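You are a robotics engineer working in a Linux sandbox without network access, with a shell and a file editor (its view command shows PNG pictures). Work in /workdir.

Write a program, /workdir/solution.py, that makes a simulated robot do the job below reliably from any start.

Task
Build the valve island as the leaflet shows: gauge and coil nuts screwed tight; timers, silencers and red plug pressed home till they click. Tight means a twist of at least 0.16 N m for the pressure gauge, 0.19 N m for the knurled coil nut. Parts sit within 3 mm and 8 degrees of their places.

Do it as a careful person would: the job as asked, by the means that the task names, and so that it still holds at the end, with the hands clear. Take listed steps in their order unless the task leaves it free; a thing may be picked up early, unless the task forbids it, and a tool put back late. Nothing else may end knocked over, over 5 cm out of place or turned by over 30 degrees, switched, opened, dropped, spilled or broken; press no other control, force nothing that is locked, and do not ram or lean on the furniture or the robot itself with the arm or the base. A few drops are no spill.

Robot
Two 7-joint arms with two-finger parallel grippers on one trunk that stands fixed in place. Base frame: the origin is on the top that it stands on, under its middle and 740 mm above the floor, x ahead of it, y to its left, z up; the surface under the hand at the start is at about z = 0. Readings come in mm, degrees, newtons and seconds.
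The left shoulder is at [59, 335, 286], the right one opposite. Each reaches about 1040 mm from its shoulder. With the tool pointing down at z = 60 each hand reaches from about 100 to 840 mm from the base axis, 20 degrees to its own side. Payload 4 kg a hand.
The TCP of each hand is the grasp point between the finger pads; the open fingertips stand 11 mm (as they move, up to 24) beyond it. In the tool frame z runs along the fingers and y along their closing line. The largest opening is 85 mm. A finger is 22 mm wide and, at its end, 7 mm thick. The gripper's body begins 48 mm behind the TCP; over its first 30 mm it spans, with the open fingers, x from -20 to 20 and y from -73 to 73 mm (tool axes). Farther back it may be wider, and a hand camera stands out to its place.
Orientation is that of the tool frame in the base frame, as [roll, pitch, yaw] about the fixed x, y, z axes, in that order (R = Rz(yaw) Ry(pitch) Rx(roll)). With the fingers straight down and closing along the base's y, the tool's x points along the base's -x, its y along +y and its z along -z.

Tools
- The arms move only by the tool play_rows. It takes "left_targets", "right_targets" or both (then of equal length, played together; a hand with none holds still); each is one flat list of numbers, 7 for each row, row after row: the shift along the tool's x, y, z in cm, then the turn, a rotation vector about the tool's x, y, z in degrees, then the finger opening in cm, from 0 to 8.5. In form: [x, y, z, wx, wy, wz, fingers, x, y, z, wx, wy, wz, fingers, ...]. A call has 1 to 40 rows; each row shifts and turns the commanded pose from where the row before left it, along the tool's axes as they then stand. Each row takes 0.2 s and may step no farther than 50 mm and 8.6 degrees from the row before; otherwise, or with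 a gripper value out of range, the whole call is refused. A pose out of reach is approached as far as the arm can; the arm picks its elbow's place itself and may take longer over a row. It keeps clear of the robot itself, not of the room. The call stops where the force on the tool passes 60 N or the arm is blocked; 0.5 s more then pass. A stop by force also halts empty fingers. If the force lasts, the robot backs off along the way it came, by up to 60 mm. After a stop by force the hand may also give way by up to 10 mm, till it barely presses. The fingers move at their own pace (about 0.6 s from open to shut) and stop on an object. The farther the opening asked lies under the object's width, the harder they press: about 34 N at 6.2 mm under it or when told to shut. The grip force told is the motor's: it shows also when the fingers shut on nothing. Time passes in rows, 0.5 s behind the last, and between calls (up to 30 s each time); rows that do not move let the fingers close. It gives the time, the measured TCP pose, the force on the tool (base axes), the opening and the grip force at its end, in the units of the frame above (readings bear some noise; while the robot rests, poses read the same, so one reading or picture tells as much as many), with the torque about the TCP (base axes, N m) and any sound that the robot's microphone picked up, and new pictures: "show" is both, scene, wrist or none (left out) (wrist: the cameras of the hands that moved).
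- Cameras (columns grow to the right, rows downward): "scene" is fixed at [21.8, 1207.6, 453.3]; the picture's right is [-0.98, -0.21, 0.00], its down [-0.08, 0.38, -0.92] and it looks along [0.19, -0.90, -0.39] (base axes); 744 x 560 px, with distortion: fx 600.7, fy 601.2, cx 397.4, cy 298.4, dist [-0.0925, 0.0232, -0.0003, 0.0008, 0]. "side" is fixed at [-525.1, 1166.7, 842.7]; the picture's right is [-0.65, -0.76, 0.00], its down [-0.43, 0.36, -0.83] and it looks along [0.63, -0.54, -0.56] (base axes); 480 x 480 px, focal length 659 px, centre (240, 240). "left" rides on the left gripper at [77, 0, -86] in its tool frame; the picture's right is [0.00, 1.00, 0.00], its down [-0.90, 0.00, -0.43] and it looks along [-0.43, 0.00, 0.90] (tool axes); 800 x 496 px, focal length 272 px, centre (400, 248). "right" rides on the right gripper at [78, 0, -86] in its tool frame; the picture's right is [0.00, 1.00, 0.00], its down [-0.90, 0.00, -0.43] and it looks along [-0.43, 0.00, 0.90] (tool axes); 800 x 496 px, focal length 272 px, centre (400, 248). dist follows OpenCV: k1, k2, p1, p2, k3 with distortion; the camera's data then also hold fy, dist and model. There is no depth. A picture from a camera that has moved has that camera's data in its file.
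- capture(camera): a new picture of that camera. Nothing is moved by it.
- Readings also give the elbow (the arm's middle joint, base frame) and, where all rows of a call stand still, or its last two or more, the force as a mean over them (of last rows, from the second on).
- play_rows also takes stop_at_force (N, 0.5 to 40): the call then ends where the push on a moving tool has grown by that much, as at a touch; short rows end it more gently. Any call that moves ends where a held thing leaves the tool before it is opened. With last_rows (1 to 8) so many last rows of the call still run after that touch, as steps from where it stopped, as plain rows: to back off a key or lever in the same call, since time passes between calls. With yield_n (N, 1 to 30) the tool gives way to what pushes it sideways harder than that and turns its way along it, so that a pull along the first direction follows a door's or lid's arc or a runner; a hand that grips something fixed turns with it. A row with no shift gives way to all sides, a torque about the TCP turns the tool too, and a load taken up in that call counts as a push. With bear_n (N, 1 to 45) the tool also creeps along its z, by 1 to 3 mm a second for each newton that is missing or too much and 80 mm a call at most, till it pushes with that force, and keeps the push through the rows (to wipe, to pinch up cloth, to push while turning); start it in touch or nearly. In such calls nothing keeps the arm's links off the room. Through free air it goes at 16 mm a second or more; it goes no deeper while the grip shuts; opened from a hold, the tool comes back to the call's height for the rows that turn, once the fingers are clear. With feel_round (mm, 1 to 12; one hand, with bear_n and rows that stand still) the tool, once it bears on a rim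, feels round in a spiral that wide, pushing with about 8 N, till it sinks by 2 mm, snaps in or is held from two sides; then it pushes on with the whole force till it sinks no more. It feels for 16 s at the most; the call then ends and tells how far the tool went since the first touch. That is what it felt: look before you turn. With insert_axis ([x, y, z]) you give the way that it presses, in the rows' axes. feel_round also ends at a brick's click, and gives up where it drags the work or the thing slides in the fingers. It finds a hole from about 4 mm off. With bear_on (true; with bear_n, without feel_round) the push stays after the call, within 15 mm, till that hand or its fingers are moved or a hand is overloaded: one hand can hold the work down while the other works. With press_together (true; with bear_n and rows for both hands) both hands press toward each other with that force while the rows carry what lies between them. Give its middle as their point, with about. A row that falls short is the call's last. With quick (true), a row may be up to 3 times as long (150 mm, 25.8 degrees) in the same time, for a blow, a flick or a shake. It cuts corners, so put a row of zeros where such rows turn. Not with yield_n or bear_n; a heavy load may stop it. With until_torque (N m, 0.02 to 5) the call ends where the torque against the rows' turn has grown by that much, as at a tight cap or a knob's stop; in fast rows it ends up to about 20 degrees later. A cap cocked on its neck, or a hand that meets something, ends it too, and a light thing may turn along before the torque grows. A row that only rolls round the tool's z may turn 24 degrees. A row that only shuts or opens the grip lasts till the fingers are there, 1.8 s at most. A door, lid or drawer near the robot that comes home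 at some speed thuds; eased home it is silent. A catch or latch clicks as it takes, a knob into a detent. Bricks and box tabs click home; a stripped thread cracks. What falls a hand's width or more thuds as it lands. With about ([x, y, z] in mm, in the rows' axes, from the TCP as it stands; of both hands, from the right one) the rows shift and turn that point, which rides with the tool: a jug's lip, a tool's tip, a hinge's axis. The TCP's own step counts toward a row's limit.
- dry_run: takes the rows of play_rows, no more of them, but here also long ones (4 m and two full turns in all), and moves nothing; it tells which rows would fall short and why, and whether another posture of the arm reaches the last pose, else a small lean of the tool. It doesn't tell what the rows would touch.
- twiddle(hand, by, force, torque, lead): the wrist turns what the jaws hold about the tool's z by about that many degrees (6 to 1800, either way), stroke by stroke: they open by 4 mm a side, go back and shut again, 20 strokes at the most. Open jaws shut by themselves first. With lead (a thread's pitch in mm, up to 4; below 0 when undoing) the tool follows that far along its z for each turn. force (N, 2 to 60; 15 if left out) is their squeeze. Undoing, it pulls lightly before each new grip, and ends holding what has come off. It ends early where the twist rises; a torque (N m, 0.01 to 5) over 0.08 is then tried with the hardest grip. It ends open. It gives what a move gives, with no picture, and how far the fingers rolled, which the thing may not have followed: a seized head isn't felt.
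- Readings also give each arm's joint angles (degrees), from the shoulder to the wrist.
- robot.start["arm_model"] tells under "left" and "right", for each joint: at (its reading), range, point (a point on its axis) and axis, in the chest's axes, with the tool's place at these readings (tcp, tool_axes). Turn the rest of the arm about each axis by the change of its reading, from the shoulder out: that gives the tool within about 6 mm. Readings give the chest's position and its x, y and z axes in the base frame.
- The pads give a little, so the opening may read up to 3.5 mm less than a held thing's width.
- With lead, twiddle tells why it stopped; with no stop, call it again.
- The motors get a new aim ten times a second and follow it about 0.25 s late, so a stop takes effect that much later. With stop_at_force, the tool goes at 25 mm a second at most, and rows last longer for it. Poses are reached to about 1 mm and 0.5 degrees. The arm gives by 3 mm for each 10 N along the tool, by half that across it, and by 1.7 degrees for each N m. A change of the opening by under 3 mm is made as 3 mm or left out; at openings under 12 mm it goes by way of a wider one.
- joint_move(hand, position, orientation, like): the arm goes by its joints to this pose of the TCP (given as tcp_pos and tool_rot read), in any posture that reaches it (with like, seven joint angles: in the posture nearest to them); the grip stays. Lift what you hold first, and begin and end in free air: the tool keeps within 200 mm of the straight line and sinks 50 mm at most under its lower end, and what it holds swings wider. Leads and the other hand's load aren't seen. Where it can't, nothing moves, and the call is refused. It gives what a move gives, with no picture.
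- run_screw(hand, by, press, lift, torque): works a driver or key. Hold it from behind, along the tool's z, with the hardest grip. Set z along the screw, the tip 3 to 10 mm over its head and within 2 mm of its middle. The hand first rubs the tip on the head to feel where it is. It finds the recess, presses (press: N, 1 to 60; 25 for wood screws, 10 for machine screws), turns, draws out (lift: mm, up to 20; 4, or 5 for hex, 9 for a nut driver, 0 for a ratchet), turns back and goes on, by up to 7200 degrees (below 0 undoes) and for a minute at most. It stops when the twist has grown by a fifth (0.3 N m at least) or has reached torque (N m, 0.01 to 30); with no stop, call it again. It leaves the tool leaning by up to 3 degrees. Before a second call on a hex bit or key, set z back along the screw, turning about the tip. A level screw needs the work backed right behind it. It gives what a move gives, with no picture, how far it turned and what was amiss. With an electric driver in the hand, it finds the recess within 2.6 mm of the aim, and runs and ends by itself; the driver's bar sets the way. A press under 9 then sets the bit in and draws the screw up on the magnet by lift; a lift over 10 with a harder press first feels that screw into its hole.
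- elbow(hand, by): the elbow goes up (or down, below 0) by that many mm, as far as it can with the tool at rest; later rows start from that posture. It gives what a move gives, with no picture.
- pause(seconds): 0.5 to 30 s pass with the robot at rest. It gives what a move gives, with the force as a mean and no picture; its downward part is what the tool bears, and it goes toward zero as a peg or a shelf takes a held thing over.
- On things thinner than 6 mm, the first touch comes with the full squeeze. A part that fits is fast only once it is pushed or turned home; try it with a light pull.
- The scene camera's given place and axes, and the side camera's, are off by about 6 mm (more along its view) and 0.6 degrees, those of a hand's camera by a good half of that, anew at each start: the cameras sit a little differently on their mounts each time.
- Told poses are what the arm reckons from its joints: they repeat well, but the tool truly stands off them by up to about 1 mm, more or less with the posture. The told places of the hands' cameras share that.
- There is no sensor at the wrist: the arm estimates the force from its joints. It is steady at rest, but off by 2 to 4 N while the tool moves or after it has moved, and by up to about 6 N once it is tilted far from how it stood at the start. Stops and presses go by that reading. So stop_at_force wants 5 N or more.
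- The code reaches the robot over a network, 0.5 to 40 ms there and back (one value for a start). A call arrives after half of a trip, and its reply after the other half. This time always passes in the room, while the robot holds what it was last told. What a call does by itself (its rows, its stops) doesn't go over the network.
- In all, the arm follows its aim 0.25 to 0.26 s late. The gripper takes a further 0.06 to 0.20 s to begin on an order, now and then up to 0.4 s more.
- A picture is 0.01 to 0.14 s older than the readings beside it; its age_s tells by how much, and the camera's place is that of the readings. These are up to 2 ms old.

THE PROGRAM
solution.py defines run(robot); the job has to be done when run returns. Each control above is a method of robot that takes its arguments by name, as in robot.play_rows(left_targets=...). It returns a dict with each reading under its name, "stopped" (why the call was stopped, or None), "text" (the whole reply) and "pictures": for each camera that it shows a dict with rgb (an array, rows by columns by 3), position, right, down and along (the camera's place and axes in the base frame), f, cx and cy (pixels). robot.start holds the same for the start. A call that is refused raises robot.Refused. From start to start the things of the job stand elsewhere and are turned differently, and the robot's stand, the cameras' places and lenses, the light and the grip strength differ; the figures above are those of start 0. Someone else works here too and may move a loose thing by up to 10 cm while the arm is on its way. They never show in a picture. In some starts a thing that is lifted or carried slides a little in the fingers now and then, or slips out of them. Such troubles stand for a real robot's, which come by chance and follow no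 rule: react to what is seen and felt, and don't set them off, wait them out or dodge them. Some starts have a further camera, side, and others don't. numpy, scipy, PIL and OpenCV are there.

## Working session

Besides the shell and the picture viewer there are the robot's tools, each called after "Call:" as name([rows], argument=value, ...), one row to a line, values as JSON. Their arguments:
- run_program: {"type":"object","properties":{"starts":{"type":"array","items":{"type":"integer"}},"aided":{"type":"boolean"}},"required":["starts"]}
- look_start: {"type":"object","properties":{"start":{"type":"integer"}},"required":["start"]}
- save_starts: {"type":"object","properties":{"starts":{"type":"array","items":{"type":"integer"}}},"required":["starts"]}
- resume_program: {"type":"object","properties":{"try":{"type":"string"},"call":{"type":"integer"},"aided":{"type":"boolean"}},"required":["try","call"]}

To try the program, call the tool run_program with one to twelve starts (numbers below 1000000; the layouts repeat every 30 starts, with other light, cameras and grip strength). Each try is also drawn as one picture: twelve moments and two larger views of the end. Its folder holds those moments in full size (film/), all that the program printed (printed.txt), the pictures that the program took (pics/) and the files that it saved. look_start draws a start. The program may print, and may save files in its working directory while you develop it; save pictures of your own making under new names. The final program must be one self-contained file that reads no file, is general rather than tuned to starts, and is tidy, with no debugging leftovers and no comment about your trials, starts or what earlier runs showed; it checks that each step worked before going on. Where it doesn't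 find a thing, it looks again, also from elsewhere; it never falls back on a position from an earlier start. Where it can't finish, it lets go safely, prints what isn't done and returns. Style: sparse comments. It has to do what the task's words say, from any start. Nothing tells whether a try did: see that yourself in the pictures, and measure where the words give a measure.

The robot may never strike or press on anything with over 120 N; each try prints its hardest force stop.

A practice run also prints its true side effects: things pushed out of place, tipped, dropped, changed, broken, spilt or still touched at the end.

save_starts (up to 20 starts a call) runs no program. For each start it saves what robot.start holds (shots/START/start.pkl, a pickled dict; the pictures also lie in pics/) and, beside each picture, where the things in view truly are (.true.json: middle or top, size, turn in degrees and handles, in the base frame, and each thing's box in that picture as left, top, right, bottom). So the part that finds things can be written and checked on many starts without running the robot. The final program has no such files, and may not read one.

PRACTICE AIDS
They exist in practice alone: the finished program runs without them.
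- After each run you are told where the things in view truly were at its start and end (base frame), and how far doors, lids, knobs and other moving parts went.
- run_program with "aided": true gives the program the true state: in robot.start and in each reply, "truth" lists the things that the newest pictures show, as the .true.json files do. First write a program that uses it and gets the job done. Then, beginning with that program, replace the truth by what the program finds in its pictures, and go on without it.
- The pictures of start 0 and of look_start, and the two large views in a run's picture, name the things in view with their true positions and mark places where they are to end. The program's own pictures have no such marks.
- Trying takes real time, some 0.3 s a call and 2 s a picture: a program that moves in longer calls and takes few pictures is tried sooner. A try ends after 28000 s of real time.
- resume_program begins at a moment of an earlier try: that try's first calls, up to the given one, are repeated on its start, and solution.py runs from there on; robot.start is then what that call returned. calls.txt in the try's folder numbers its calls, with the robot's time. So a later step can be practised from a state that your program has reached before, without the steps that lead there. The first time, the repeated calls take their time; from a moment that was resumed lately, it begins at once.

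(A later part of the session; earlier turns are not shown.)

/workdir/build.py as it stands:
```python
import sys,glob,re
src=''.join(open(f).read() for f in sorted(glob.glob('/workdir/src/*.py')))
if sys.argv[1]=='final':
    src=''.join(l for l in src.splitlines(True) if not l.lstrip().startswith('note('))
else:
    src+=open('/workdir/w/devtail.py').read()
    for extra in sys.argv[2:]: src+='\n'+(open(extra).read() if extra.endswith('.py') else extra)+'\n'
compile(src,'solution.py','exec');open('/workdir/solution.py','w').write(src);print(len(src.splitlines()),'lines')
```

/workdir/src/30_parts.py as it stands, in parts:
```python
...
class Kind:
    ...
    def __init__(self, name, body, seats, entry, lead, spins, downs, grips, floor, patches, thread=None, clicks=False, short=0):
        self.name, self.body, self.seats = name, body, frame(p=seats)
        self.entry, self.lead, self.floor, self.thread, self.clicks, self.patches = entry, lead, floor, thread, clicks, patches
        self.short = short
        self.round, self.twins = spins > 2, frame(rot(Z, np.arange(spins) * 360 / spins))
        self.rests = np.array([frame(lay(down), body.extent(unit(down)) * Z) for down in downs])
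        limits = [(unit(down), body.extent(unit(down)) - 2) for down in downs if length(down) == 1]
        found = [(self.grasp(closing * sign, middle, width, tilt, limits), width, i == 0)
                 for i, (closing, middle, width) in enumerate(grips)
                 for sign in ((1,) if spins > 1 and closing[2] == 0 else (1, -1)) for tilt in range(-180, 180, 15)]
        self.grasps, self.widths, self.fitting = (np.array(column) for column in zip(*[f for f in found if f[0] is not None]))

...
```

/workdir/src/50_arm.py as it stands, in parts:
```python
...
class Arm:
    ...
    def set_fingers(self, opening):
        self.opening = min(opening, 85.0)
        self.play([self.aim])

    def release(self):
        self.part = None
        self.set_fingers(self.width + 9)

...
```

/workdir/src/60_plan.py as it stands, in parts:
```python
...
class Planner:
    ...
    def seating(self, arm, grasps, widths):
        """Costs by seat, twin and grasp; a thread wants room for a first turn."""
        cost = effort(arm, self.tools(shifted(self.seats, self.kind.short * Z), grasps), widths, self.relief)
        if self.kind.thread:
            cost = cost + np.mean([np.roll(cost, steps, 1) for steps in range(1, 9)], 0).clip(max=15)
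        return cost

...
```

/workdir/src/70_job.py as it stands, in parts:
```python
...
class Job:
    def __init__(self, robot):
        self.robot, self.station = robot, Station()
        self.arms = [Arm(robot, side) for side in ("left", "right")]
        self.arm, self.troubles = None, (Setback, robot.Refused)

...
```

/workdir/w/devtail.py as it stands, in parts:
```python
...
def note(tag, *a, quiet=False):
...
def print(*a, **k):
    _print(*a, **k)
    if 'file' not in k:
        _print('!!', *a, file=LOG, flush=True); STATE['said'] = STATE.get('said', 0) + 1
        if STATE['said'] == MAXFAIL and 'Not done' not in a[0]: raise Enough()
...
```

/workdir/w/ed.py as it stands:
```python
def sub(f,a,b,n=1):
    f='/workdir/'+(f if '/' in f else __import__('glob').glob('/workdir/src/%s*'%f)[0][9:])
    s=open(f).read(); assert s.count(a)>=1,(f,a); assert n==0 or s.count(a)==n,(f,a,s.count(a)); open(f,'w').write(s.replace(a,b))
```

```bash
cd /workdir && sed -n 291,520p src/70_job*; cat w/devtail.py
```

```text
                break
        part.pose = settled(part.body, shifted(arm.carried, (goal - arm.carried)[2, 3] * Z))
        blocked = arm.carried[2, 3] > goal[2, 3] + 8
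        if blocked:
            raise Setback(f"something is in the way of the {part.kind.name}")
        arm.release()
        self.station.loose.append(part)
        arm.shift(HOVER * Z)

    def enter(self, seat):
        """Sets the held part's tip into what takes it, feeling round if it lands on the rim."""
        arm, kind = self.arm, self.arm.part.kind
        mouth = seat[:3, 3] + kind.entry * Z
        for height in (6, 2.5):
            arm.steer(mouth + height * Z, 3, stop_at_force=8)
        arm.steer(mouth - (kind.lead + 3) * Z, 1.2 if kind.lead < 10 else 2.5, stop_at_force=6)
        for attempt in range(4):
            note("enter", (arm.carried[:3, 3] - mouth))
            if mouth[2] - arm.carried[2, 3] > kind.lead:
                return
            if attempt < 3:
                arm.feel(2 + attempt, 9)
        arm.steer(mouth + 9 * Z)
        raise Setback(f"the {kind.name} doesn't find its way in")

    def push(self, depth, force):
        """Pushes straight down by a depth, and on up to a force; then eases off."""
        arm = self.arm
        if not arm.go(shifted(arm.pose, -(depth + GIVE * force) * Z), 1.3, stop_at_force=force):
            arm.go(arm.pose)

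    def press_home(self, kind, seat, height):
        """Presses on a part's top with the shut fingers."""
        arm, top = self.arm, seat[:3, 3] + kind.body.extent(Z) * Z
        turns = np.array([rot(Z, turn) @ rot(Y, tilt) @ DOWN for turn, tilt in product(range(0, 360, 15), (0, -10, 10, -20, 20))])
        tips = fingertip(0) * Z - 9 * np.sign(turns[:, 2:, 0].round(2)) * X
        tools = frame(turns, top - np.einsum("nij,nj->ni", turns, tips))
        cost = effort(arm, shifted(tools, 2 * Z), 0, Relief(self.station.things), 0) + 0.4 * arm.way_to(tools)
        if cost.min() >= NEVER:
            raise Setback(f"there is no room to press the {kind.name}")
        tool, arm.opening = tools[cost.argmin()], 0
        self.travel(shifted(tool, (height + 25) * Z))
        for above in (10, 4):
            arm.steer(tool[:3, 3] + (height + above) * Z, 4, stop_at_force=9)
        self.push(height + 5, 36)
        arm.shift(HOVER * Z)

    def strokes(self, tools, width, centre):
        """The best of some poses to begin a clockwise stroke from, and how far it may go."""
        turns = np.arange(0, 301, 15)
        cost = effort(self.arm, turned(tools[:, None], Z, -turns, centre), width, Relief(self.station.things))
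        room = np.cumprod(cost < min(cost.min() + 14, NEVER), 1)
        merit = room.sum(1) * (1 + 0.3 * leans_alike(tools, self.arm.aim)) - (cost * room).sum(1) / np.maximum(room.sum(1), 1) / 2
        return tools[merit.argmax()], turns[max(room[merit.argmax()].sum() - 1, 0)]

    def twist(self, degrees, step, pitch, centre):
        """Shuts the fingers and turns them clockwise; gives how far, and whether the torque ended it."""
        arm, self.arm.opening = self.arm, 0
        angles = np.linspace(0, degrees, int(np.ceil(degrees / step)) + 1)
        poses = shifted(turned(arm.aim, Z, -angles, centre), np.outer(-angles / 360 * pitch, Z))
        stopped = arm.play(poses, until_torque=0.35, quick=bool(step > 8.5))
        return angles[apart(poses, arm.pose)[1].argmin()], bool(stopped)

    def screw_home(self, kind, seat, left):
        """Screws a part down till it stops the hand again and again, or the fingers slip round it.

        Tells whether it stopped where its thread should end.
        """
        arm, pitch, centre = self.arm, kind.thread[0], seat[:3, 3]
        width, axial = kind.widths[0], kind.grasps[kind.grasps[:, 2, 2] < -0.85]
        start, room = self.strokes((shifted(seat, Z) @ kind.twins[:, None] @ axial).reshape(-1, 4, 4), width, centre)
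        if room < 45:
            raise Setback(f"there is no room to turn the {kind.name}")
        arc, stops, arm.opening = turned(start, Z, -np.arange(0, room + 1, 5), centre), 0, width + 10
        if arm.aim[2, 3] > start[2, 3] + 15 or apart(arm.aim, arc)[1].min() > 6:
            arm.travel(shifted(start, 35 * Z), Relief(self.station.things + [Thing(kind.body, shifted(seat, kind.entry * Z))]))
            arm.go(start, 5, stop_at_force=12)
        while stops < (3 if left < 300 else 6) and left > -600:
            arm.play([arm.aim, *arc[:apart(arc, arm.aim)[1].argmin() + 1][::4][::-1]], quick=True)
            if length((arm.pose - start)[:2, 3]) > 1.5:
                arm.steer(start[:3, 3])
            fast = not stops and (kind is NUT or left > room + 250)
            turned_by, stopped = self.twist(room if not stops else min(room, 120), 24 if fast else 7.5, pitch, centre)
            held = abs(arm.reading("grip_width") - width) < 4
            left, stops, arm.opening = left - turned_by, (stops * (turned_by < 45) + 1) * stopped, width + 10
            note("stroke", turned_by, stopped, left, arm.reading("wrist_torque"), arm.reading("finger_force"))
            if not held:
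                arm.set_fingers(width + 10)
                raise Setback(f"the {kind.name} didn't stay on its seat")
        arm.set_fingers(width + 10)
        return stops == 3

    def mount(self, seat):
        """Sets the held part on its seat and lets go; gives the degrees that it still has to be turned."""
        arm, kind = self.arm, self.arm.part.kind
        self.enter(seat)
        arm.clicked, left = False, kind.thread and kind.thread[1]
        if kind.thread:
            left -= self.twist(self.strokes(arm.aim[None], arm.width, seat[:3, 3])[1], 8, kind.thread[0], seat[:3, 3])[0]
        elif kind.short:
            arm.steer(seat[:3, 3] + kind.short * Z, 1.3, stop_at_force=8)
        elif kind.clicks:
            self.push(arm.carried[2, 3] - seat[2, 3], 28)
            if not arm.clicked and arm.carried[2, 3] > seat[2, 3] + 4:
                arm.feel(3, 25)
        note("let go at", arm.carried[2, 3] - seat[2, 3], arm.clicked)
        arm.release()
        return left

    def fasten(self, kind, seat, left):
        """Screws or presses home a part that stands on its seat; where no stop or click tells of that, it looks."""
        arm = self.arm
        for attempt in range(4):
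            home = self.screw_home(kind, seat, left) if kind.thread else arm.clicked or not kind.clicks
            if arm.aim[2, 3] < seat[2, 3] + kind.body.extent(Z) + 35:
                arm.shift(HOVER * Z)
            height = 0 if home else self.height_over(kind, seat)
            if height is None:
                raise Setback(f"the {kind.name} didn't stay on its seat")
            if home or height < 2 and (kind.thread or attempt > 1):
                self.station.fitted.append(Thing(kind.body, seat, kind))
                arm.failed_poses = []
                return
            if kind.thread:
                left = height / kind.thread[0] * 360
            else:
                self.press_home(kind, seat, height)
        raise Setback(f"the {kind.name} doesn't go home")

    def advance(self, kind):
        """Brings a part of a kind to its seat, or a step nearer; tells whether all of the kind are fitted."""
        station = self.station
        self.search([kind], self.arm.pose[:3, 3])
        if station.at_hand(kind):
            goal, seated = self.carry(self.fetch(station.at_hand(kind)))
            if seated:
                self.fasten(kind, goal, self.mount(goal))
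            else:
                self.put_down(goal)
        else:
            seat = next((seat for seat in station.free_seats(kind) if self.height_over(kind, seat) is not None), None)
            if seat is None:
                raise Setback(f"no {kind.name} is to be seen")
            self.arm.clicked = False
            self.fasten(kind, seat, kind.thread and kind.thread[1])
        return not len(station.free_seats(kind))

    def make_way(self):
        """Moves off a part that the growing island would hem in; tells whether there is none left."""
        station = self.station
        self.search(ORDER)
        for part in station.loose:
            near = MANIFOLD.distance(apply(inv(station.base), part.middle[None]))[0] < 40
            if near and hemmed_in(part, self.arms, station.things, station.coming(part.kind, own=True)):
                self.fetch([part])
                self.put_down(self.carry(False)[0])
                return False
        return True

    def get_clear(self):
        """Puts down what the hand holds, and lifts it out of the work."""
        arm = self.arm
        if arm and arm.part:
            self.put_down(self.carry(False)[0])
        elif arm and arm.aim[2, 3] < 125:
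            arm.shift(HOVER * Z)

    def persist(self, step, tries):
        """Repeats a step until it tells that it is done; tells whether that came about."""
        for _ in range(tries):
            note("checkpoint", self)
            try:
                if self.arm and self.arm.part:
                    self.get_clear()
                if step():
                    return True
            except self.troubles as trouble:
                print(f"Trying again: {trouble}.")
                with suppress(*self.troubles):
                    self.get_clear()
        return False

    def build(self):
        if self.persist(self.find_station, 3):
            self.persist(self.make_way, 5)
            for kind in ORDER:
                if not self.persist(partial(self.advance, kind), 9 + 4 * len(kind.seats)):
                    break

    def finish(self):
        """Takes both hands clear, and says what isn't done."""
        for arm in self.arms:
            with suppress(*self.troubles):
                if arm.part:
                    arm.shift(-arm.aim[2, 3] * Z, 5, stop_at_force=6)
                    arm.release()
                self.park(arm)
        for kind in ORDER:
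            count = len(kind.seats) - sum(part.kind is kind for part in self.station.fitted)
            if count:
                print(f"Not done: {count} of {len(kind.seats)}, {kind.name}.")


def run(robot):
    job = Job(robot)
    note("begin", job)
    try:
        job.build()
    finally:
        job.finish()


# ---- development aids
import pickle, time, os, traceback
LOG = open('log.txt', 'w'); CALLS = [0]; NVIEW = [0]; STATE = {}
def fmt(a):
    if isinstance(a, np.ndarray) and a.shape == (4, 4): return '<%s z%s x%s>' % (a[:3, 3].round(1).tolist(), a[:3, 2].round(2).tolist(), a[:3, 0].round(2).tolist())
    if isinstance(a, np.ndarray): return str(a.astype(float).round(2).tolist()).replace(' ', '')
    if isinstance(a, float): return '%.2f' % a
    return str(a)
def log(*a): print(*map(fmt, a), file=LOG, flush=True)
def dump(job):
    s = job.station
    return dict(base=s.base, cams=[(a.camera.told, a.camera.mount, a.camera.white, a.camera.calibrated) for a in job.arms], arm=job.arm and job.arms.index(job.arm),
                parts=[[(ORDER0.index(p.kind), p.pose) for p in l if p.kind] for l in (s.fitted, s.loose)], aims=[(a.aim, a.opening) for a in job.arms])
ORDER0 = ORDER
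def note(tag, *a, quiet=False):
    if tag == 'played':
        arm, some, opt = a; l = arm.last
        extra = [x[:200] if not x.startswith('stopped in') else 'STOP ' + x.split('): ')[-1][:36] for x in l['text'].split('\n') if not x.startswith(('left', 'right', 'chest', 't:', 'truth'))]
        log('   . %d t%.0f %s n%d' % (CALLS[0], l['t'], arm.side[0], len(some)), arm.pose[:3, 3].round(1), 'e', (arm.pose - some[-1])[:3, 3].round(1), '%.1f' % apart(arm.pose, some[-1])[1], 'F', np.array(arm.reading('force')), 'Tz', arm.reading('wrist_torque')[2], 'w', arm.reading('grip_width'), 'q', str(np.round(arm.reading('joint angles')).astype(int).tolist()).replace(' ', ''), *extra)
    elif tag == 'looked':
        arm, view, pic = a; NVIEW[0] += 1
        ok, png = cv2.imencode('.png', pic['rgb'])
        pickle.dump(dict(pic={k: v for k, v in pic.items() if k != 'rgb'}, png=png, tool=view.tool, width=view.opening, side=arm.side, state=dump(STATE['job']), truth=STATE.get('truth'),
                         held=arm.part and (ORDER0.index(arm.part.kind), arm.grasp)), open('view%03d.pkl' % NVIEW[0], 'wb'))
        log('view', NVIEW[0], view.tool, rotvec((told_pose(pic) @ inv(arm.camera.told))[:3, :3] @ view.tool[:3, :3].T), (told_pose(pic) @ inv(arm.camera.told) - view.tool)[:3, 3])
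        if arm.part and STATE.get('truth'):
            m = apply(arm.carried, arm.part.body.middle); o = min(STATE['truth'], key=lambda o: length(m - o['centre']))
            log('   truth in hand', np.array(o['centre']) - m, o['yaw'], o['tilt'])
    elif tag == 'checkpoint':
        if STATE.get('cp') == CALLS[0]: return
        STATE['cp'] = CALLS[0]; pickle.dump(dump(a[0]), open('state%d.pkl' % CALLS[0], 'wb')); log('== checkpoint', CALLS[0], 'fitted', len(a[0].station.fitted), 'cpu', round(time.process_time() - STATE['cpu']))
    elif tag == 'begin':
        job = STATE['job'] = a[0]
        if RESUME:
            d = pickle.load(open('/workdir/runs/%s/state%d.pkl' % RESUME, 'rb')); s = job.station; s.base = d['base']; CALLS[0] = RESUME[1]
            for arm, c, m in zip(job.arms, d['cams'], d['aims']): arm.camera.told, arm.camera.mount, arm.camera.white, arm.camera.calibrated = c; arm.aim, arm.opening = m
            s.fitted, s.loose = ([Thing(ORDER0[k].body, p, ORDER0[k]) for k, p in l] for l in d['parts'])
            job.arm = job.arms[d['arm']]
            main, other = sorted(job.arms, key=lambda arm: abs(length((arm.shoulder - s.base[:3, 3])[:2]) - 450)); other.toll = 8
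            job.find_station = lambda: True
            if s.fitted: job.make_way = lambda: True
            adv = job.advance; job.advance = lambda kind: not len(s.free_seats(kind)) or adv(kind)
    else: log(('   ' if quiet else '') + tag, *a)
class Counted:
    def __init__(s, robot):
        s.robot = robot; s.start = robot.start; s.Refused = robot.Refused
        if RESUME: s.start = dict(robot.start, pictures=pickle.load(open('/workdir/shots/0/start.pkl', 'rb'))['pictures'])
    def __getattr__(s, name):
        def call(**k):
            r = getattr(s.robot, name)(**k); CALLS[0] += 1
            if name == 'capture': STATE['truth'] = r.get('truth')
            return r
        return call
_print = print
def print(*a, **k):
    _print(*a, **k)
    if 'file' not in k:
        _print('!!', *a, file=LOG, flush=True); STATE['said'] = STATE.get('said', 0) + 1
        if STATE['said'] == MAXFAIL and 'Not done' not in a[0]: raise Enough()
class Enough(BaseException): pass
MAXFAIL = 4
_run = run
RESUME = None
def run(robot):
    STATE['cpu'] = time.process_time()
    try: _run(Counted(robot))
    except Enough: pass
    except Exception: log(traceback.format_exc()); raise
```

```bash
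cd /workdir && cat w/t_seat.py && cat w/t_plan.py && cat w/allplan.sh && nproc && python w/t_seat.py 4 5
```

```text
__name__='x'
exec(open('/workdir/w/t_plan.py').read())
st=int(sys.argv[1]);k=ORDER[int(sys.argv[2])]
rb=R(st);arms=[Arm(rb,s) for s in ('left','right')]
S=Station();S.base=frame(p=[*CENT[st],0]);rel=Relief(S.things+S.coming(k))
for seat in S.base@k.seats:
  for g,w in zip(k.grasps,k.widths):
    tools=shifted(seat,k.short*Z)@k.twins@g
    tilt=np.degrees(np.arccos(-tools[0,2,2]))
    if tilt>68: continue
    print('tilt %.0f'%tilt,'cam','up' if tools[0,2,0]>0 else 'down', 'tcp z %.1f'%tools[0,2,3])
    ov=rel.overlaps(tools,hand(w+10,w).cloud);oc=off_columns(tools)
    for i,t in enumerate(tools):
        if ov[i,0]<3: print('    lean to %4.0f'%np.degrees(np.arctan2(-t[1,2],-t[0,2])),ov[i],'col %.0f'%oc[i],[(round(a.strain(t)),a.joints(t).round().astype(int).tolist()) for a in arms])
exec(open('/workdir/w/load.py').read())
import os
NAME={'pressure gauge':GAUGE,'black solenoid coil':COIL,'knurled coil nut':NUT,'yellow cycle timer':TIMER,'bronze silencer':SILENCER,'red blanking plug':PLUG}
def true_parts(T,flip=0):
    out=[]
    for o in T:
        k=NAME.get(o['name'])
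        if not k: continue
        c=np.array(o['centre'])
        if o['tilt']>150: R=rot(X,180)
        elif o['tilt']>40: R=rot(Z,o['yaw']+180*flip)@rot(Y,o['tilt'] if o['tilt']>95 else 90)@rot(Z,180)
        else: R=rot(Z,o['yaw']+90)
        T=frame(R,c-R@k.body.middle)
        low=apply(T,k.body.corners.reshape(-1,3))[:,2].min()
        out.append(Thing(k.body,shifted(T,-low*Z),k))
    return out
def dbg(arm,goal,rel):
    for e in (arm.aim,goal):
        ps=shifted(e,np.outer([0,20,45,75,110,160,220],Z));print('   ',arm.side,fmt(e),arm.joints(e).round(),rel.clear(ps,arm.cloud,True).astype(int),arm.joints(ps)[:,2].round(),arm.part is not None)
class R:
    def __init__(s,st): s.start=pickle.load(open(f'/workdir/shots/{st}/start.pkl','rb'))
if __name__=='__main__':
  for st in [int(a) for a in sys.argv[3:]] or range(30):
    if len(os.environ.get('WIDE','')): LOWEST[:]=-170,-25,25,-181,0,-181;HIGHEST[:]=170,115,143.5,181,112,181
    VERBOSE=int(sys.argv[1]);t=time.time()
    rb=R(st);arms=[Arm(rb,s) for s in ('left','right')]
    base=frame(p=[*CENT[st],0]);loose=true_parts(truth(st),int(sys.argv[2]))
    fixed=[Thing(TRUNK,frame())]+[Thing(b,base) for b in (MANIFOLD,RACK,SURROUNDINGS)]
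    busy=arms[0] if CENT[st][1]>400 else arms[1];out=[]
    for a,b in zip(arms,(80,-30)): a.aim=a.above(b,340,400)
    arms[1-arms.index(busy)].toll=8
    S=Station();S.base=base;S.loose=loose;s=''
    for p in list(loose):
        if MANIFOLD.distance(apply(inv(base),p.middle[None]))[0]<40 and hemmed_in(p,arms,S.things,S.coming(p.kind,True)):
          try:
            G=Planner([p],base@p.kind.seats,base,arms,S.things).pick(busy);arm=G.arm;loose.remove(p);arm.grasp=inv(p.pose)@G.tool;arm.width=G.width
            p.pose=Planner([p],base@p.kind.seats,base,arms,S.things+S.coming(p.kind)).put(arm,False)[0];loose.append(p)
            s+=' early %s %s%d'%(p.kind.name,arm.side[0],G.cost)
          except Setback: s+=' earlyFAIL'
    out.append(s)
    for k in ORDER:
        seats=list(base@k.seats);s=''
        for it in range(9):
            parts=[p for p in loose if p.kind is k]
            if not parts: break
            P=Planner(parts,np.array(seats),base,arms,fixed+loose)
            try:
                G=P.pick(busy);arm,part,tool=G[1:4];busy=arm
                rel=Relief([x for x in fixed+loose if x is not part]);c1=effort(arm,tool[None],G.width,rel,G.play)[0]
                arm.opening=G.width+G.play
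                r1=arm.path(shifted(tool,HOVER*Z),P.relief)
                if not r1: dbg(arm,shifted(tool,HOVER*Z),P.relief)
                loose.remove(part);arm.aim=tool;arm.grasp=inv(part.pose)@tool;arm.width=G.width;arm.part=part
                P=Planner([part],np.array(seats),base,arms,fixed+loose)
                pose,seat=P.put(arm,G.fitting)
                c2=effort(arm,shifted(pose@arm.grasp,k.short*Z*seat)[None],arm.width,P.relief)[0]
                r2=arm.path(shifted(pose@arm.grasp,(k.entry+15)*Z),P.relief)
                if not r2: dbg(arm,shifted(pose@arm.grasp,(k.entry+15)*Z),P.relief)
                arm.aim=shifted(pose@arm.grasp,HOVER*Z);arm.part=None
                s+=' %s%s%d/%d%s'%(arm.side[0],'' if seat else '*' if G.play>5 else '^',c1,c2,'' if r1 and r2 else '!')
                part.pose=pose
                if seat: fixed.append(part);seats=[x for x in seats if length(x[:3,3]-pose[:3,3])>1]
                else: loose.append(part)
            except Setback as e: s+=' FAIL';break
        out.append(s)
    print(st,len(truth(st)),'|'.join(out),'%.0fs'%(time.time()-t),flush=True)
export OMP_NUM_THREADS=1 OPENBLAS_NUM_THREADS=1
python w/t_plan.py 0 ${1:-0} $(seq 0 14) > w/p0.txt 2>&1 &
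python w/t_plan.py 0 ${1:-0} $(seq 15 29) > w/p1.txt 2>&1; wait; cat w/p0.txt w/p1.txt
2
tilt 60 cam down tcp z 62.4
    lean to -165 [  0  13 138] col -16 [(3012, [-137, 58, 144, 38, 41, -16]), (2008, [109, 61, 88, -70, 67, -34])]
tilt 45 cam down tcp z 65.6
    lean to -165 [  0  11 126] col -14 [(3012, [-130, 46, 154, 53, 30, -23]), (1007, [104, 54, 89, -60, 55, -47])]
    lean to   90 [  2  27 210] col -16 [(2008, [55, 46, 155, -55, 29, 25]), (3012, [83, 90, 0, -7, 134, -11])]
tilt 30 cam down tcp z 68.0
    lean to -165 [  0  12 119] col -7 [(3012, [-115, 33, 163, 80, 23, -33]), (1004, [96, 49, 88, -42, 47, -68])]
    lean to -105 [  0  14 128] col 46 [(2, [-76, 31, 141, 24, 37, 6]), (2008, [81, 39, 113, -117, 4, -57])]
tilt 15 cam down tcp z 69.6
    lean to -165 [  0  12 107] col -0 [(2012, [-81, 20, 166, 107, 16, -24]), (1004, [88, 47, 82, -20, 47, -94])]
    lean to -135 [ 1 19 85] col 11 [(1006, [-75, 20, 158, 52, 17, 9]), (0, [85, 43, 92, -17, 35, -126])]
    lean to -120 [ 0 12 79] col 23 [(1005, [-70, 20, 154, 37, 19, 14]), (0, [83, 42, 95, -12, 30, -148])]
    lean to -105 [ 0  4 83] col 38 [(1004, [-65, 21, 151, 27, 22, 14]), (1004, [80, 42, 96, -3, 28, -172])]
    lean to  -90 [  0   4 114] col 53 [(1004, [-59, 21, 149, 19, 24, 13]), (2, [77, 42, 95, 7, 28, 162])]
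    lean to  -75 [  0  10 133] col 63 [(1004, [-53, 22, 147, 13, 26, 10]), (0, [75, 43, 94, 14, 32, 138])]
    lean to  -60 [  1  19 154] col 64 [(1004, [-47, 22, 146, 7, 27, 6]), (0, [73, 44, 90, 18, 37, 119])]
    lean to  -45 [  1  23 169] col 64 [(1004, [-41, 22, 145, 2, 28, 2]), (0, [71, 46, 86, 20, 43, 102])]
    lean to  -15 [  2  24 179] col 64 [(1004, [-29, 22, 146, -8, 27, -6]), (0, [70, 51, 74, 18, 57, 75])]
    lean to   -0 [  0   7 194] col 62 [(1004, [-23, 22, 147, -14, 26, -10]), (0, [71, 54, 67, 16, 64, 63])]
    lean to   15 [  1  12 190] col 51 [(1004, [-17, 21, 149, -20, 24, -13]), (0, [72, 57, 61, 13, 71, 52])]
    lean to   30 [  0   5 182] col 36 [(1004, [-12, 21, 151, -28, 22, -14]), (0, [73, 60, 55, 10, 77, 40])]
    lean to   45 [  0   7 178] col 21 [(1005, [-6, 20, 155, -39, 19, -13]), (0, [75, 62, 50, 7, 82, 28])]
    lean to   75 [  0   6 134] col 4 [(1009, [2, 19, 162, -79, 15, 6]), (2, [79, 64, 44, 1, 86, 4])]
    lean to   90 [  0   4 133] col -3 [(2013, [4, 20, 167, -111, 16, 26]), (1004, [81, 64, 45, -2, 86, -9])]
tilt 0 cam down tcp z 70.1
    lean to -180 [  0   6 115] col 16 [(2008, [-38, 15, 160, 0, 5, 127]), (0, [79, 50, 74, 0, 56, -116])]
    lean to -180 [  0   0 110] col 17 [(2008, [-38, 15, 160, 0, 5, 112]), (0, [79, 50, 74, 0, 56, -131])]
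    lean to -180 [ 0  0 89] col 11 [(2008, [-38, 15, 160, 0, 5, 97]), (0, [79, 50, 74, 0, 56, -146])]
    lean to -180 [ 0  0 61] col 12 [(2008, [-38, 15, 160, 0, 5, 82]), (2, [79, 50, 74, 0, 56, -161])]
    lean to -180 [ 0  0 58] col 18 [(2008, [-38, 15, 160, 0, 5, 67]), (1004, [79, 50, 74, 0, 56, -176])]
    lean to -180 [ 0  0 73] col 27 [(2008, [-38, 15, 160, 0, 5, 52]), (4, [79, 50, 74, 0, 56, 169])]
    lean to -180 [ 0  0 58] col 27 [(2008, [-38, 15, 160, 0, 5, 37]), (1, [79, 50, 74, 0, 56, 154])]
    lean to -180 [ 0  0 67] col 27 [(2008, [-38, 15, 160, 0, 5, 22]), (0, [79, 50, 74, 0, 56, 139])]
    lean to -180 [ 0  0 93] col 25 [(2008, [-38, 15, 160, 0, 5, 7]), (0, [79, 50, 74, 0, 56, 124])]
    lean to -180 [  0   0 110] col 25 [(2008, [-38, 15, 160, 0, 5, -8]), (0, [79, 50, 74, 0, 56, 109])]
    lean to -180 [  0   6 111] col 27 [(2008, [-38, 15, 160, 0, 5, -23]), (0, [79, 50, 74, 0, 56, 94])]
    lean to -180 [  0   0 109] col 27 [(2008, [-38, 15, 160, 0, 5, -38]), (0, [79, 50, 74, 0, 56, 79])]
    lean to -180 [  0   6 109] col 27 [(2008, [-38, 15, 160, 0, 5, -53]), (0, [79, 50, 74, 0, 56, 64])]
    lean to -180 [  0   0 110] col 17 [(2008, [-38, 15, 160, 0, 5, -68]), (0, [79, 50, 74, 0, 56, 49])]
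    lean to -180 [ 0  0 89] col 11 [(2008, [-38, 15, 160, 0, 5, -83]), (0, [79, 50, 74, 0, 56, 34])]
    lean to -180 [ 0  0 61] col 12 [(2008, [-38, 15, 160, 0, 5, -98]), (0, [79, 50, 74, 0, 56, 19])]
    lean to -180 [ 0  0 58] col 18 [(2008, [-38, 15, 160, 0, 5, -113]), (0, [79, 50, 74, 0, 56, 4])]
    lean to -180 [ 0  0 79] col 15 [(2008, [-38, 15, 160, 0, 5, -128]), (0, [79, 50, 74, 0, 56, -11])]
tilt 15 cam up tcp z 69.6
    lean to   -0 [  0   7 194] col 36 [(1008, [-23, 22, 147, -14, 26, 170]), (0, [71, 54, 67, 16, 64, -117])]
    lean to   15 [  1  12 190] col 45 [(1007, [-17, 21, 149, -20, 24, 167]), (0, [72, 57, 61, 13, 71, -128])]
    lean to   30 [  0   5 182] col 36 [(1007, [-12, 21, 151, -28, 22, 166]), (0, [73, 60, 55, 10, 77, -140])]
    lean to   45 [  0   7 178] col 21 [(1008, [-6, 20, 155, -39, 19, 167]), (0, [75, 62, 50, 7, 82, -152])]
    lean to   75 [  0   6 134] col 4 [(2013, [2, 19, 162, -79, 15, -174]), (1006, [79, 64, 44, 1, 86, -176])]
    lean to   90 [  0   4 126] col -3 [(2013, [4, 20, 167, -111, 16, -154]), (2008, [81, 64, 45, -2, 86, 171])]
    lean to -165 [  0  12 101] col -0 [(2013, [-81, 20, 166, 107, 16, 156]), (1004, [88, 47, 82, -20, 47, 86])]
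    lean to -135 [ 1 19 85] col 11 [(2010, [-75, 20, 158, 52, 17, -171]), (0, [85, 43, 92, -17, 35, 54])]
    lean to -120 [ 0 12 79] col 23 [(1008, [-70, 20, 154, 37, 19, -166]), (0, [83, 42, 95, -12, 30, 32])]
    lean to -105 [ 0  4 83] col 38 [(1007, [-65, 21, 151, 27, 22, -166]), (0, [80, 42, 96, -3, 28, 8])]
    lean to  -90 [  0   4 114] col 43 [(1007, [-59, 21, 149, 19, 24, -167]), (0, [77, 42, 95, 7, 28, -18])]
    lean to  -75 [  0  10 133] col 35 [(2008, [-53, 22, 147, 13, 26, -170]), (0, [75, 43, 94, 14, 32, -42])]
    lean to  -60 [  1  19 154] col 28 [(2008, [-47, 22, 146, 7, 27, -174]), (0, [73, 44, 90, 18, 37, -61])]
    lean to  -45 [  1  23 169] col 25 [(2008, [-41, 22, 145, 2, 28, -178]), (0, [71, 46, 86, 20, 43, -78])]
    lean to  -15 [  2  24 179] col 29 [(2008, [-29, 22, 146, -8, 27, 174]), (0, [70, 51, 74, 18, 57, -105])]
tilt 30 cam up tcp z 68.0
    lean to -165 [  0  12 122] col -7 [(3012, [-115, 33, 163, 80, 23, 147]), (1004, [96, 49, 88, -42, 47, 112])]
    lean to -105 [  0  14 128] col 46 [(1006, [-76, 31, 141, 24, 37, -174]), (2008, [81, 39, 113, -117, 4, 123])]
tilt 45 cam up tcp z 65.6
    lean to   90 [  2  27 222] col -16 [(2009, [55, 46, 155, -55, 29, -155]), (3016, [83, 90, 0, -7, 134, 169])]
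    lean to -165 [  0  11 135] col -14 [(3013, [-130, 46, 154, 53, 30, 157]), (1007, [104, 54, 89, -60, 55, 133])]
tilt 60 cam up tcp z 62.4
    lean to   90 [  2  36 256] col -18 [(2010, [63, 59, 145, -39, 40, -163]), (3015, [83, 94, 0, -11, 145, 168])]
    lean to -165 [  0  13 139] col -16 [(3014, [-137, 58, 144, 38, 41, 164]), (2008, [109, 61, 88, -70, 67, 146])]
```

```bash
cd /workdir && (bash w/allplan.sh > w/plan0.txt 2>&1 &) ; ls shots/4 shots/4/pics; cat shots/4/pics/000_right.true.json | head -c 1500
```

```text
shots/4:
pics
start.pkl

shots/4/pics:
000_left.json
000_left.png
000_left.true.json
000_right.json
000_right.png
000_right.true.json
000_scene.json
000_scene.png
000_scene.true.json
000_side.json
000_side.png
000_side.true.json
{"time_s": 0.0, "things": [{"name": "black solenoid coil", "centre": [357.0, 200.0, 18.0], "size": [30.0, 62.0, 36.0], "yaw": -12.0, "tilt": 0, "foot_top_z": [0.0, 36.0], "box": [483, 152, 544, 188]}, {"name": "black solenoid coil", "centre": [102.0, -21.0, 18.0], "size": [30.0, 62.0, 36.0], "yaw": 67.0, "tilt": 0, "foot_top_z": [0.0, 36.0]}, {"name": "black solenoid coil", "centre": [114.0, 64.0, 18.0], "size": [30.0, 62.0, 36.0], "yaw": 10.0, "tilt": 0, "foot_top_z": [0.0, 36.0]}, {"name": "bronze silencer", "centre": [416.0, 414.0, 8.0], "size": [16.0, 16.0, 50.0], "yaw": 52.0, "tilt": 90, "foot_top_z": [0.0, 16.0], "box": [638, 197, 665, 223]}, {"name": "bronze silencer", "centre": [225.0, 431.0, 8.0], "size": [16.0, 16.0, 50.0], "yaw": 180.0, "tilt": 90, "foot_top_z": [0.0, 16.0], "box": [718, 21, 752, 75]}, {"name": "red blanking plug", "centre": [350.0, 119.0, 7.0], "size": [14.0, 14.0, 32.0], "yaw": 22.0, "tilt": 90, "foot_top_z": [0.0, 14.0], "box": [442, 149, 456, 175]}, {"name": "pressure gauge", "centre": [217.0,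 347.0, 19.0], "size": [40.0, 40.0, 37.0], "yaw": 75.0, "tilt": 0, "foot_top_z": [0.0, 37.0], "box": [649, 10, 704, 61]}, {"name": "knurled coil nut", "centre": [298.0, 139.0, 7.0], "size": [25.0, 25.0, 14.0], "yaw": 36.0, "tilt": 0, "foot_top_z": [0.0, 14.0], "box": [459, 109, 481, 131]}, {"name": "yellow cycle timer", "centre": [271.0, 9.0, 15.0], "size": [27.0, 27.0, 30.0], "yaw": -121.0, "tilt": 0, "foot_top_z": [0.0, 30.0], "box": [349, 77, 381, 113]}
```

View /workdir/start0/pics/000_left.png

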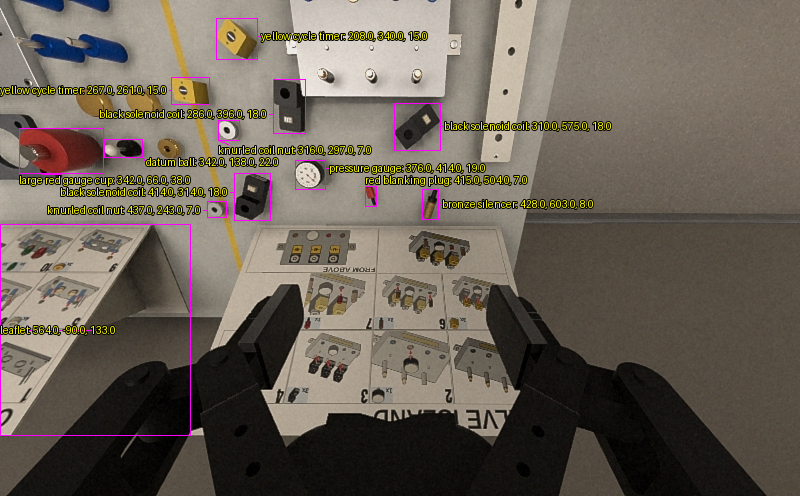

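```bash
cd /workdir && cat w/ed.py && sleep 75; cat w/plan0.txt
```

```text
def sub(f,a,b,n=1):
    f='/workdir/'+(f if '/' in f else __import__('glob').glob('/workdir/src/%s*'%f)[0][9:])
    s=open(f).read(); assert s.count(a)>=1,(f,a); assert n==0 or s.count(a)==n,(f,a,s.count(a)); open(f,'w').write(s.replace(a,b))
```

```bash
cd /workdir && sleep 20; cat w/plan0.txt w/p0.txt w/p1.txt | sort -n | uniq | cut -c1-220
```

```text
0 16 | l0/5| l2/6 l11/9 l^0/0 l0/11| l0/10 l0/10 l0/11| l3/20 l13/17 l^8/4 l0/9| l^0/0 l2/11 l^1/0 l2/13| l^2/0 l2/14 13s
1 16  early red plug r87| r^1/1 r13/8| r0/6 r0/6 r0/9| r0/10 r0/10 r0/10| r0/5 r0/5 r0/14| r14/13 r*0/0 r5/8| r5/21 8s
2 16 | l0/3| l0/6 l0/6 l3/20| l0/10 l0/10 l1/10| l0/5 l1/5 l*2/2 l0/7| l*0/0 l5/7 l^3/0 l5/10| l13/10 7s
3 16 | r1/2| r1/6 r4/6 r^0/0 r0/9| r0/10 r0/10 r1/10| r0/5 r3/13 r15/8| r3/13 r*1/0 r5/7| r^20/0 r5/10 19s
4 16 | r3/2| r0/6 r0/6 r13/9| r0/10 r1/10 r5/10| r0/5 r0/5 r4/15| r*12/2 r5/10 r^6/0 l13/18| l*8/8 l18/29 15s
5 16 | r1/3| r0/6 r0/6 r2/14| r0/10 r0/10 r0/10| r0/5 r0/5 r1/7| l14/17 l^15/8 r5/7| r3/17 5s
6 16 | r0/2| r0/6 r4/6 r*8/2 r0/9| r0/10 r0/10 r0/10| r0/5 r2/5 r6/8| r*3/0 r5/10 r^3/0 l14/18| r*2/0 l19/29 14s
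7 16 | l^1/0 l6/8| l0/6 l0/6 l2/20| l4/10 l4/12 l8/13| l1/5 l0/13 l0/15| l9/8 l*0/0 l2/13| l*0/0 l5/10 11s
8 16 | r1/3| r1/6 r0/9 r4/9| r0/10 r0/10 r0/10| r0/5 r0/5 r*3/0 r0/7| r^1/0 r5/7 r^3/0 r8/6| l*8/8 r5/10 11s
9 16 | l3/3| l0/6 l0/6 l5/11| l0/10 l0/10 l5/10| l0/11 l8/20 l*6/5 l0/7| l15/4 l^9/0 l5/10| l*0/0 l5/10 7s
10 16 | l0/3| l0/6 l3/6 l*12/2 l0/9| l0/10 l0/10 l3/12| l1/5 l1/5 l4/15| l6/13 l^6/0 l5/10| l*0/0 l5/10 5s
15 16 | l0/5| l0/6 l10/9 l*0/0 l0/11| l0/10 l2/12 l9/13| l0/12 l1/13 l^0/0 l0/9| l*3/0 l5/7 l^5/0 l2/13| l8/10 12s
16 16 | l0/3| l0/6 l0/6 l1/9| l0/10 l4/10 l11/10| l0/5 l2/13 l*5/5 l0/7| l13/13 l*5/0 l5/10| l*0/0 l5/10 7s
17 16 | r^3/3 r11/5| r0/6 r0/6 r10/9| r0/10 r3/10 r11/10| r1/5 r^2/0 r0/5 r^1/0 r0/7| r*0/0 r5/10 l^13/8 l13/18| l*9/8 l18/29 29s
18 16 | l0/3| l0/6 l0/6 l0/9| l0/10 l2/10 l^15/1 l0/10| l0/11 l3/13 r^9/8 l1/7| l*4/0 l5/7 l^5/0 l2/13| l6/10 11s
19 16 | r0/2| r0/6 r0/6 l11/18| r0/10 r0/10 r8/14| r0/5 r0/5 r5/14| r6/14 r^3/0 r5/10| r^3/0 r5/10 7s
20 16 | l0/3| l0/6 l0/6 l0/9| l0/10 l0/10 l0/10| l0/11 l1/13 l^10/4 l0/7| l5/8 l*2/2 l2/13| l2/14 5s
21 16 | l0/3| l0/6 l0/6 l^1/0 l0/9| l1/10 l6/10 l6/10| l0/5 l0/5 l0/15| l2/13 l5/13| l^6/0 l2/14 9s
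22 16 | r0/2| r0/6 r1/6 r9/9| r0/10 r0/10 r0/10| r0/5 r0/5 r0/14| l10/19 l^8/8 r5/8| r^6/0 r5/21 6s
23 16 | r1/2| r0/6 l8/16 r*3/0 r0/9| r0/10 r0/10 r1/10| r0/5 r0/5 r1/14| r8/13 r^19/0 r5/7| r^4/0 r5/10 17s
24 16 | l1/3| l0/6 l0/6 l3/9| l0/10 l2/12 l14/10| l0/5 l3/5 l5/15| l15/11 l*0/0 l5/10| l5/14 10s
```

```bash
cd /workdir && python - <<'E'
exec(open('w/ed.py').read())
sub('30',"        self.short = short\n","        self.short, self.play = short, 10 if thread else 7\n")
sub('60',"grasps), widths, self.relief)\n        if self.kind.thread:","grasps), widths, self.relief, self.kind.play)\n        if self.kind.thread:")
sub('50',"""        self.part = None
        self.set_fingers(self.width + 9)""","""        play, self.part = self.part.kind.play, None
        self.set_fingers(self.width + play - 1)""")
sub('70',"self.arm, self.troubles = None, (Setback, robot.Refused)","self.arm, self.troubles = None, (Setback, robot.Refused, ValueError, IndexError)")
sub('70',"""                print(f"Trying again: {trouble}.")""","""                note("trouble", __import__("traceback").format_exc() if not isinstance(trouble, Setback) else "")
                print(f"Trying again: {trouble}.")""")
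E
sleep 45; cat w/plan0.txt | cut -c1-220 | grep -E "FAIL|early|!|^13|^28"; python build.py dev
```

```text
1 16  early red plug r87| r^1/1 r13/8| r0/6 r0/6 r0/9| r0/10 r0/10 r0/10| r0/5 r0/5 r0/14| r14/13 r*0/0 r5/8| r5/21 8s
13 16 | r0/2| r0/6 r0/6 l11/22| r0/10 r0/10 r14/10| r0/5 r2/5 r13/7| r^17/0 r8/5 FAIL| r^8/0 l19/29 22s
28 16 | r^0/0 r10/6| r0/6 r^0/0 r0/6 r^4/4 r0/9| r0/10 r0/10 r2/10| r0/5 r2/5 r14/8| r15/14 r^13/1 l13/18| l^8/8 l18/29 25s
1594 lines
```

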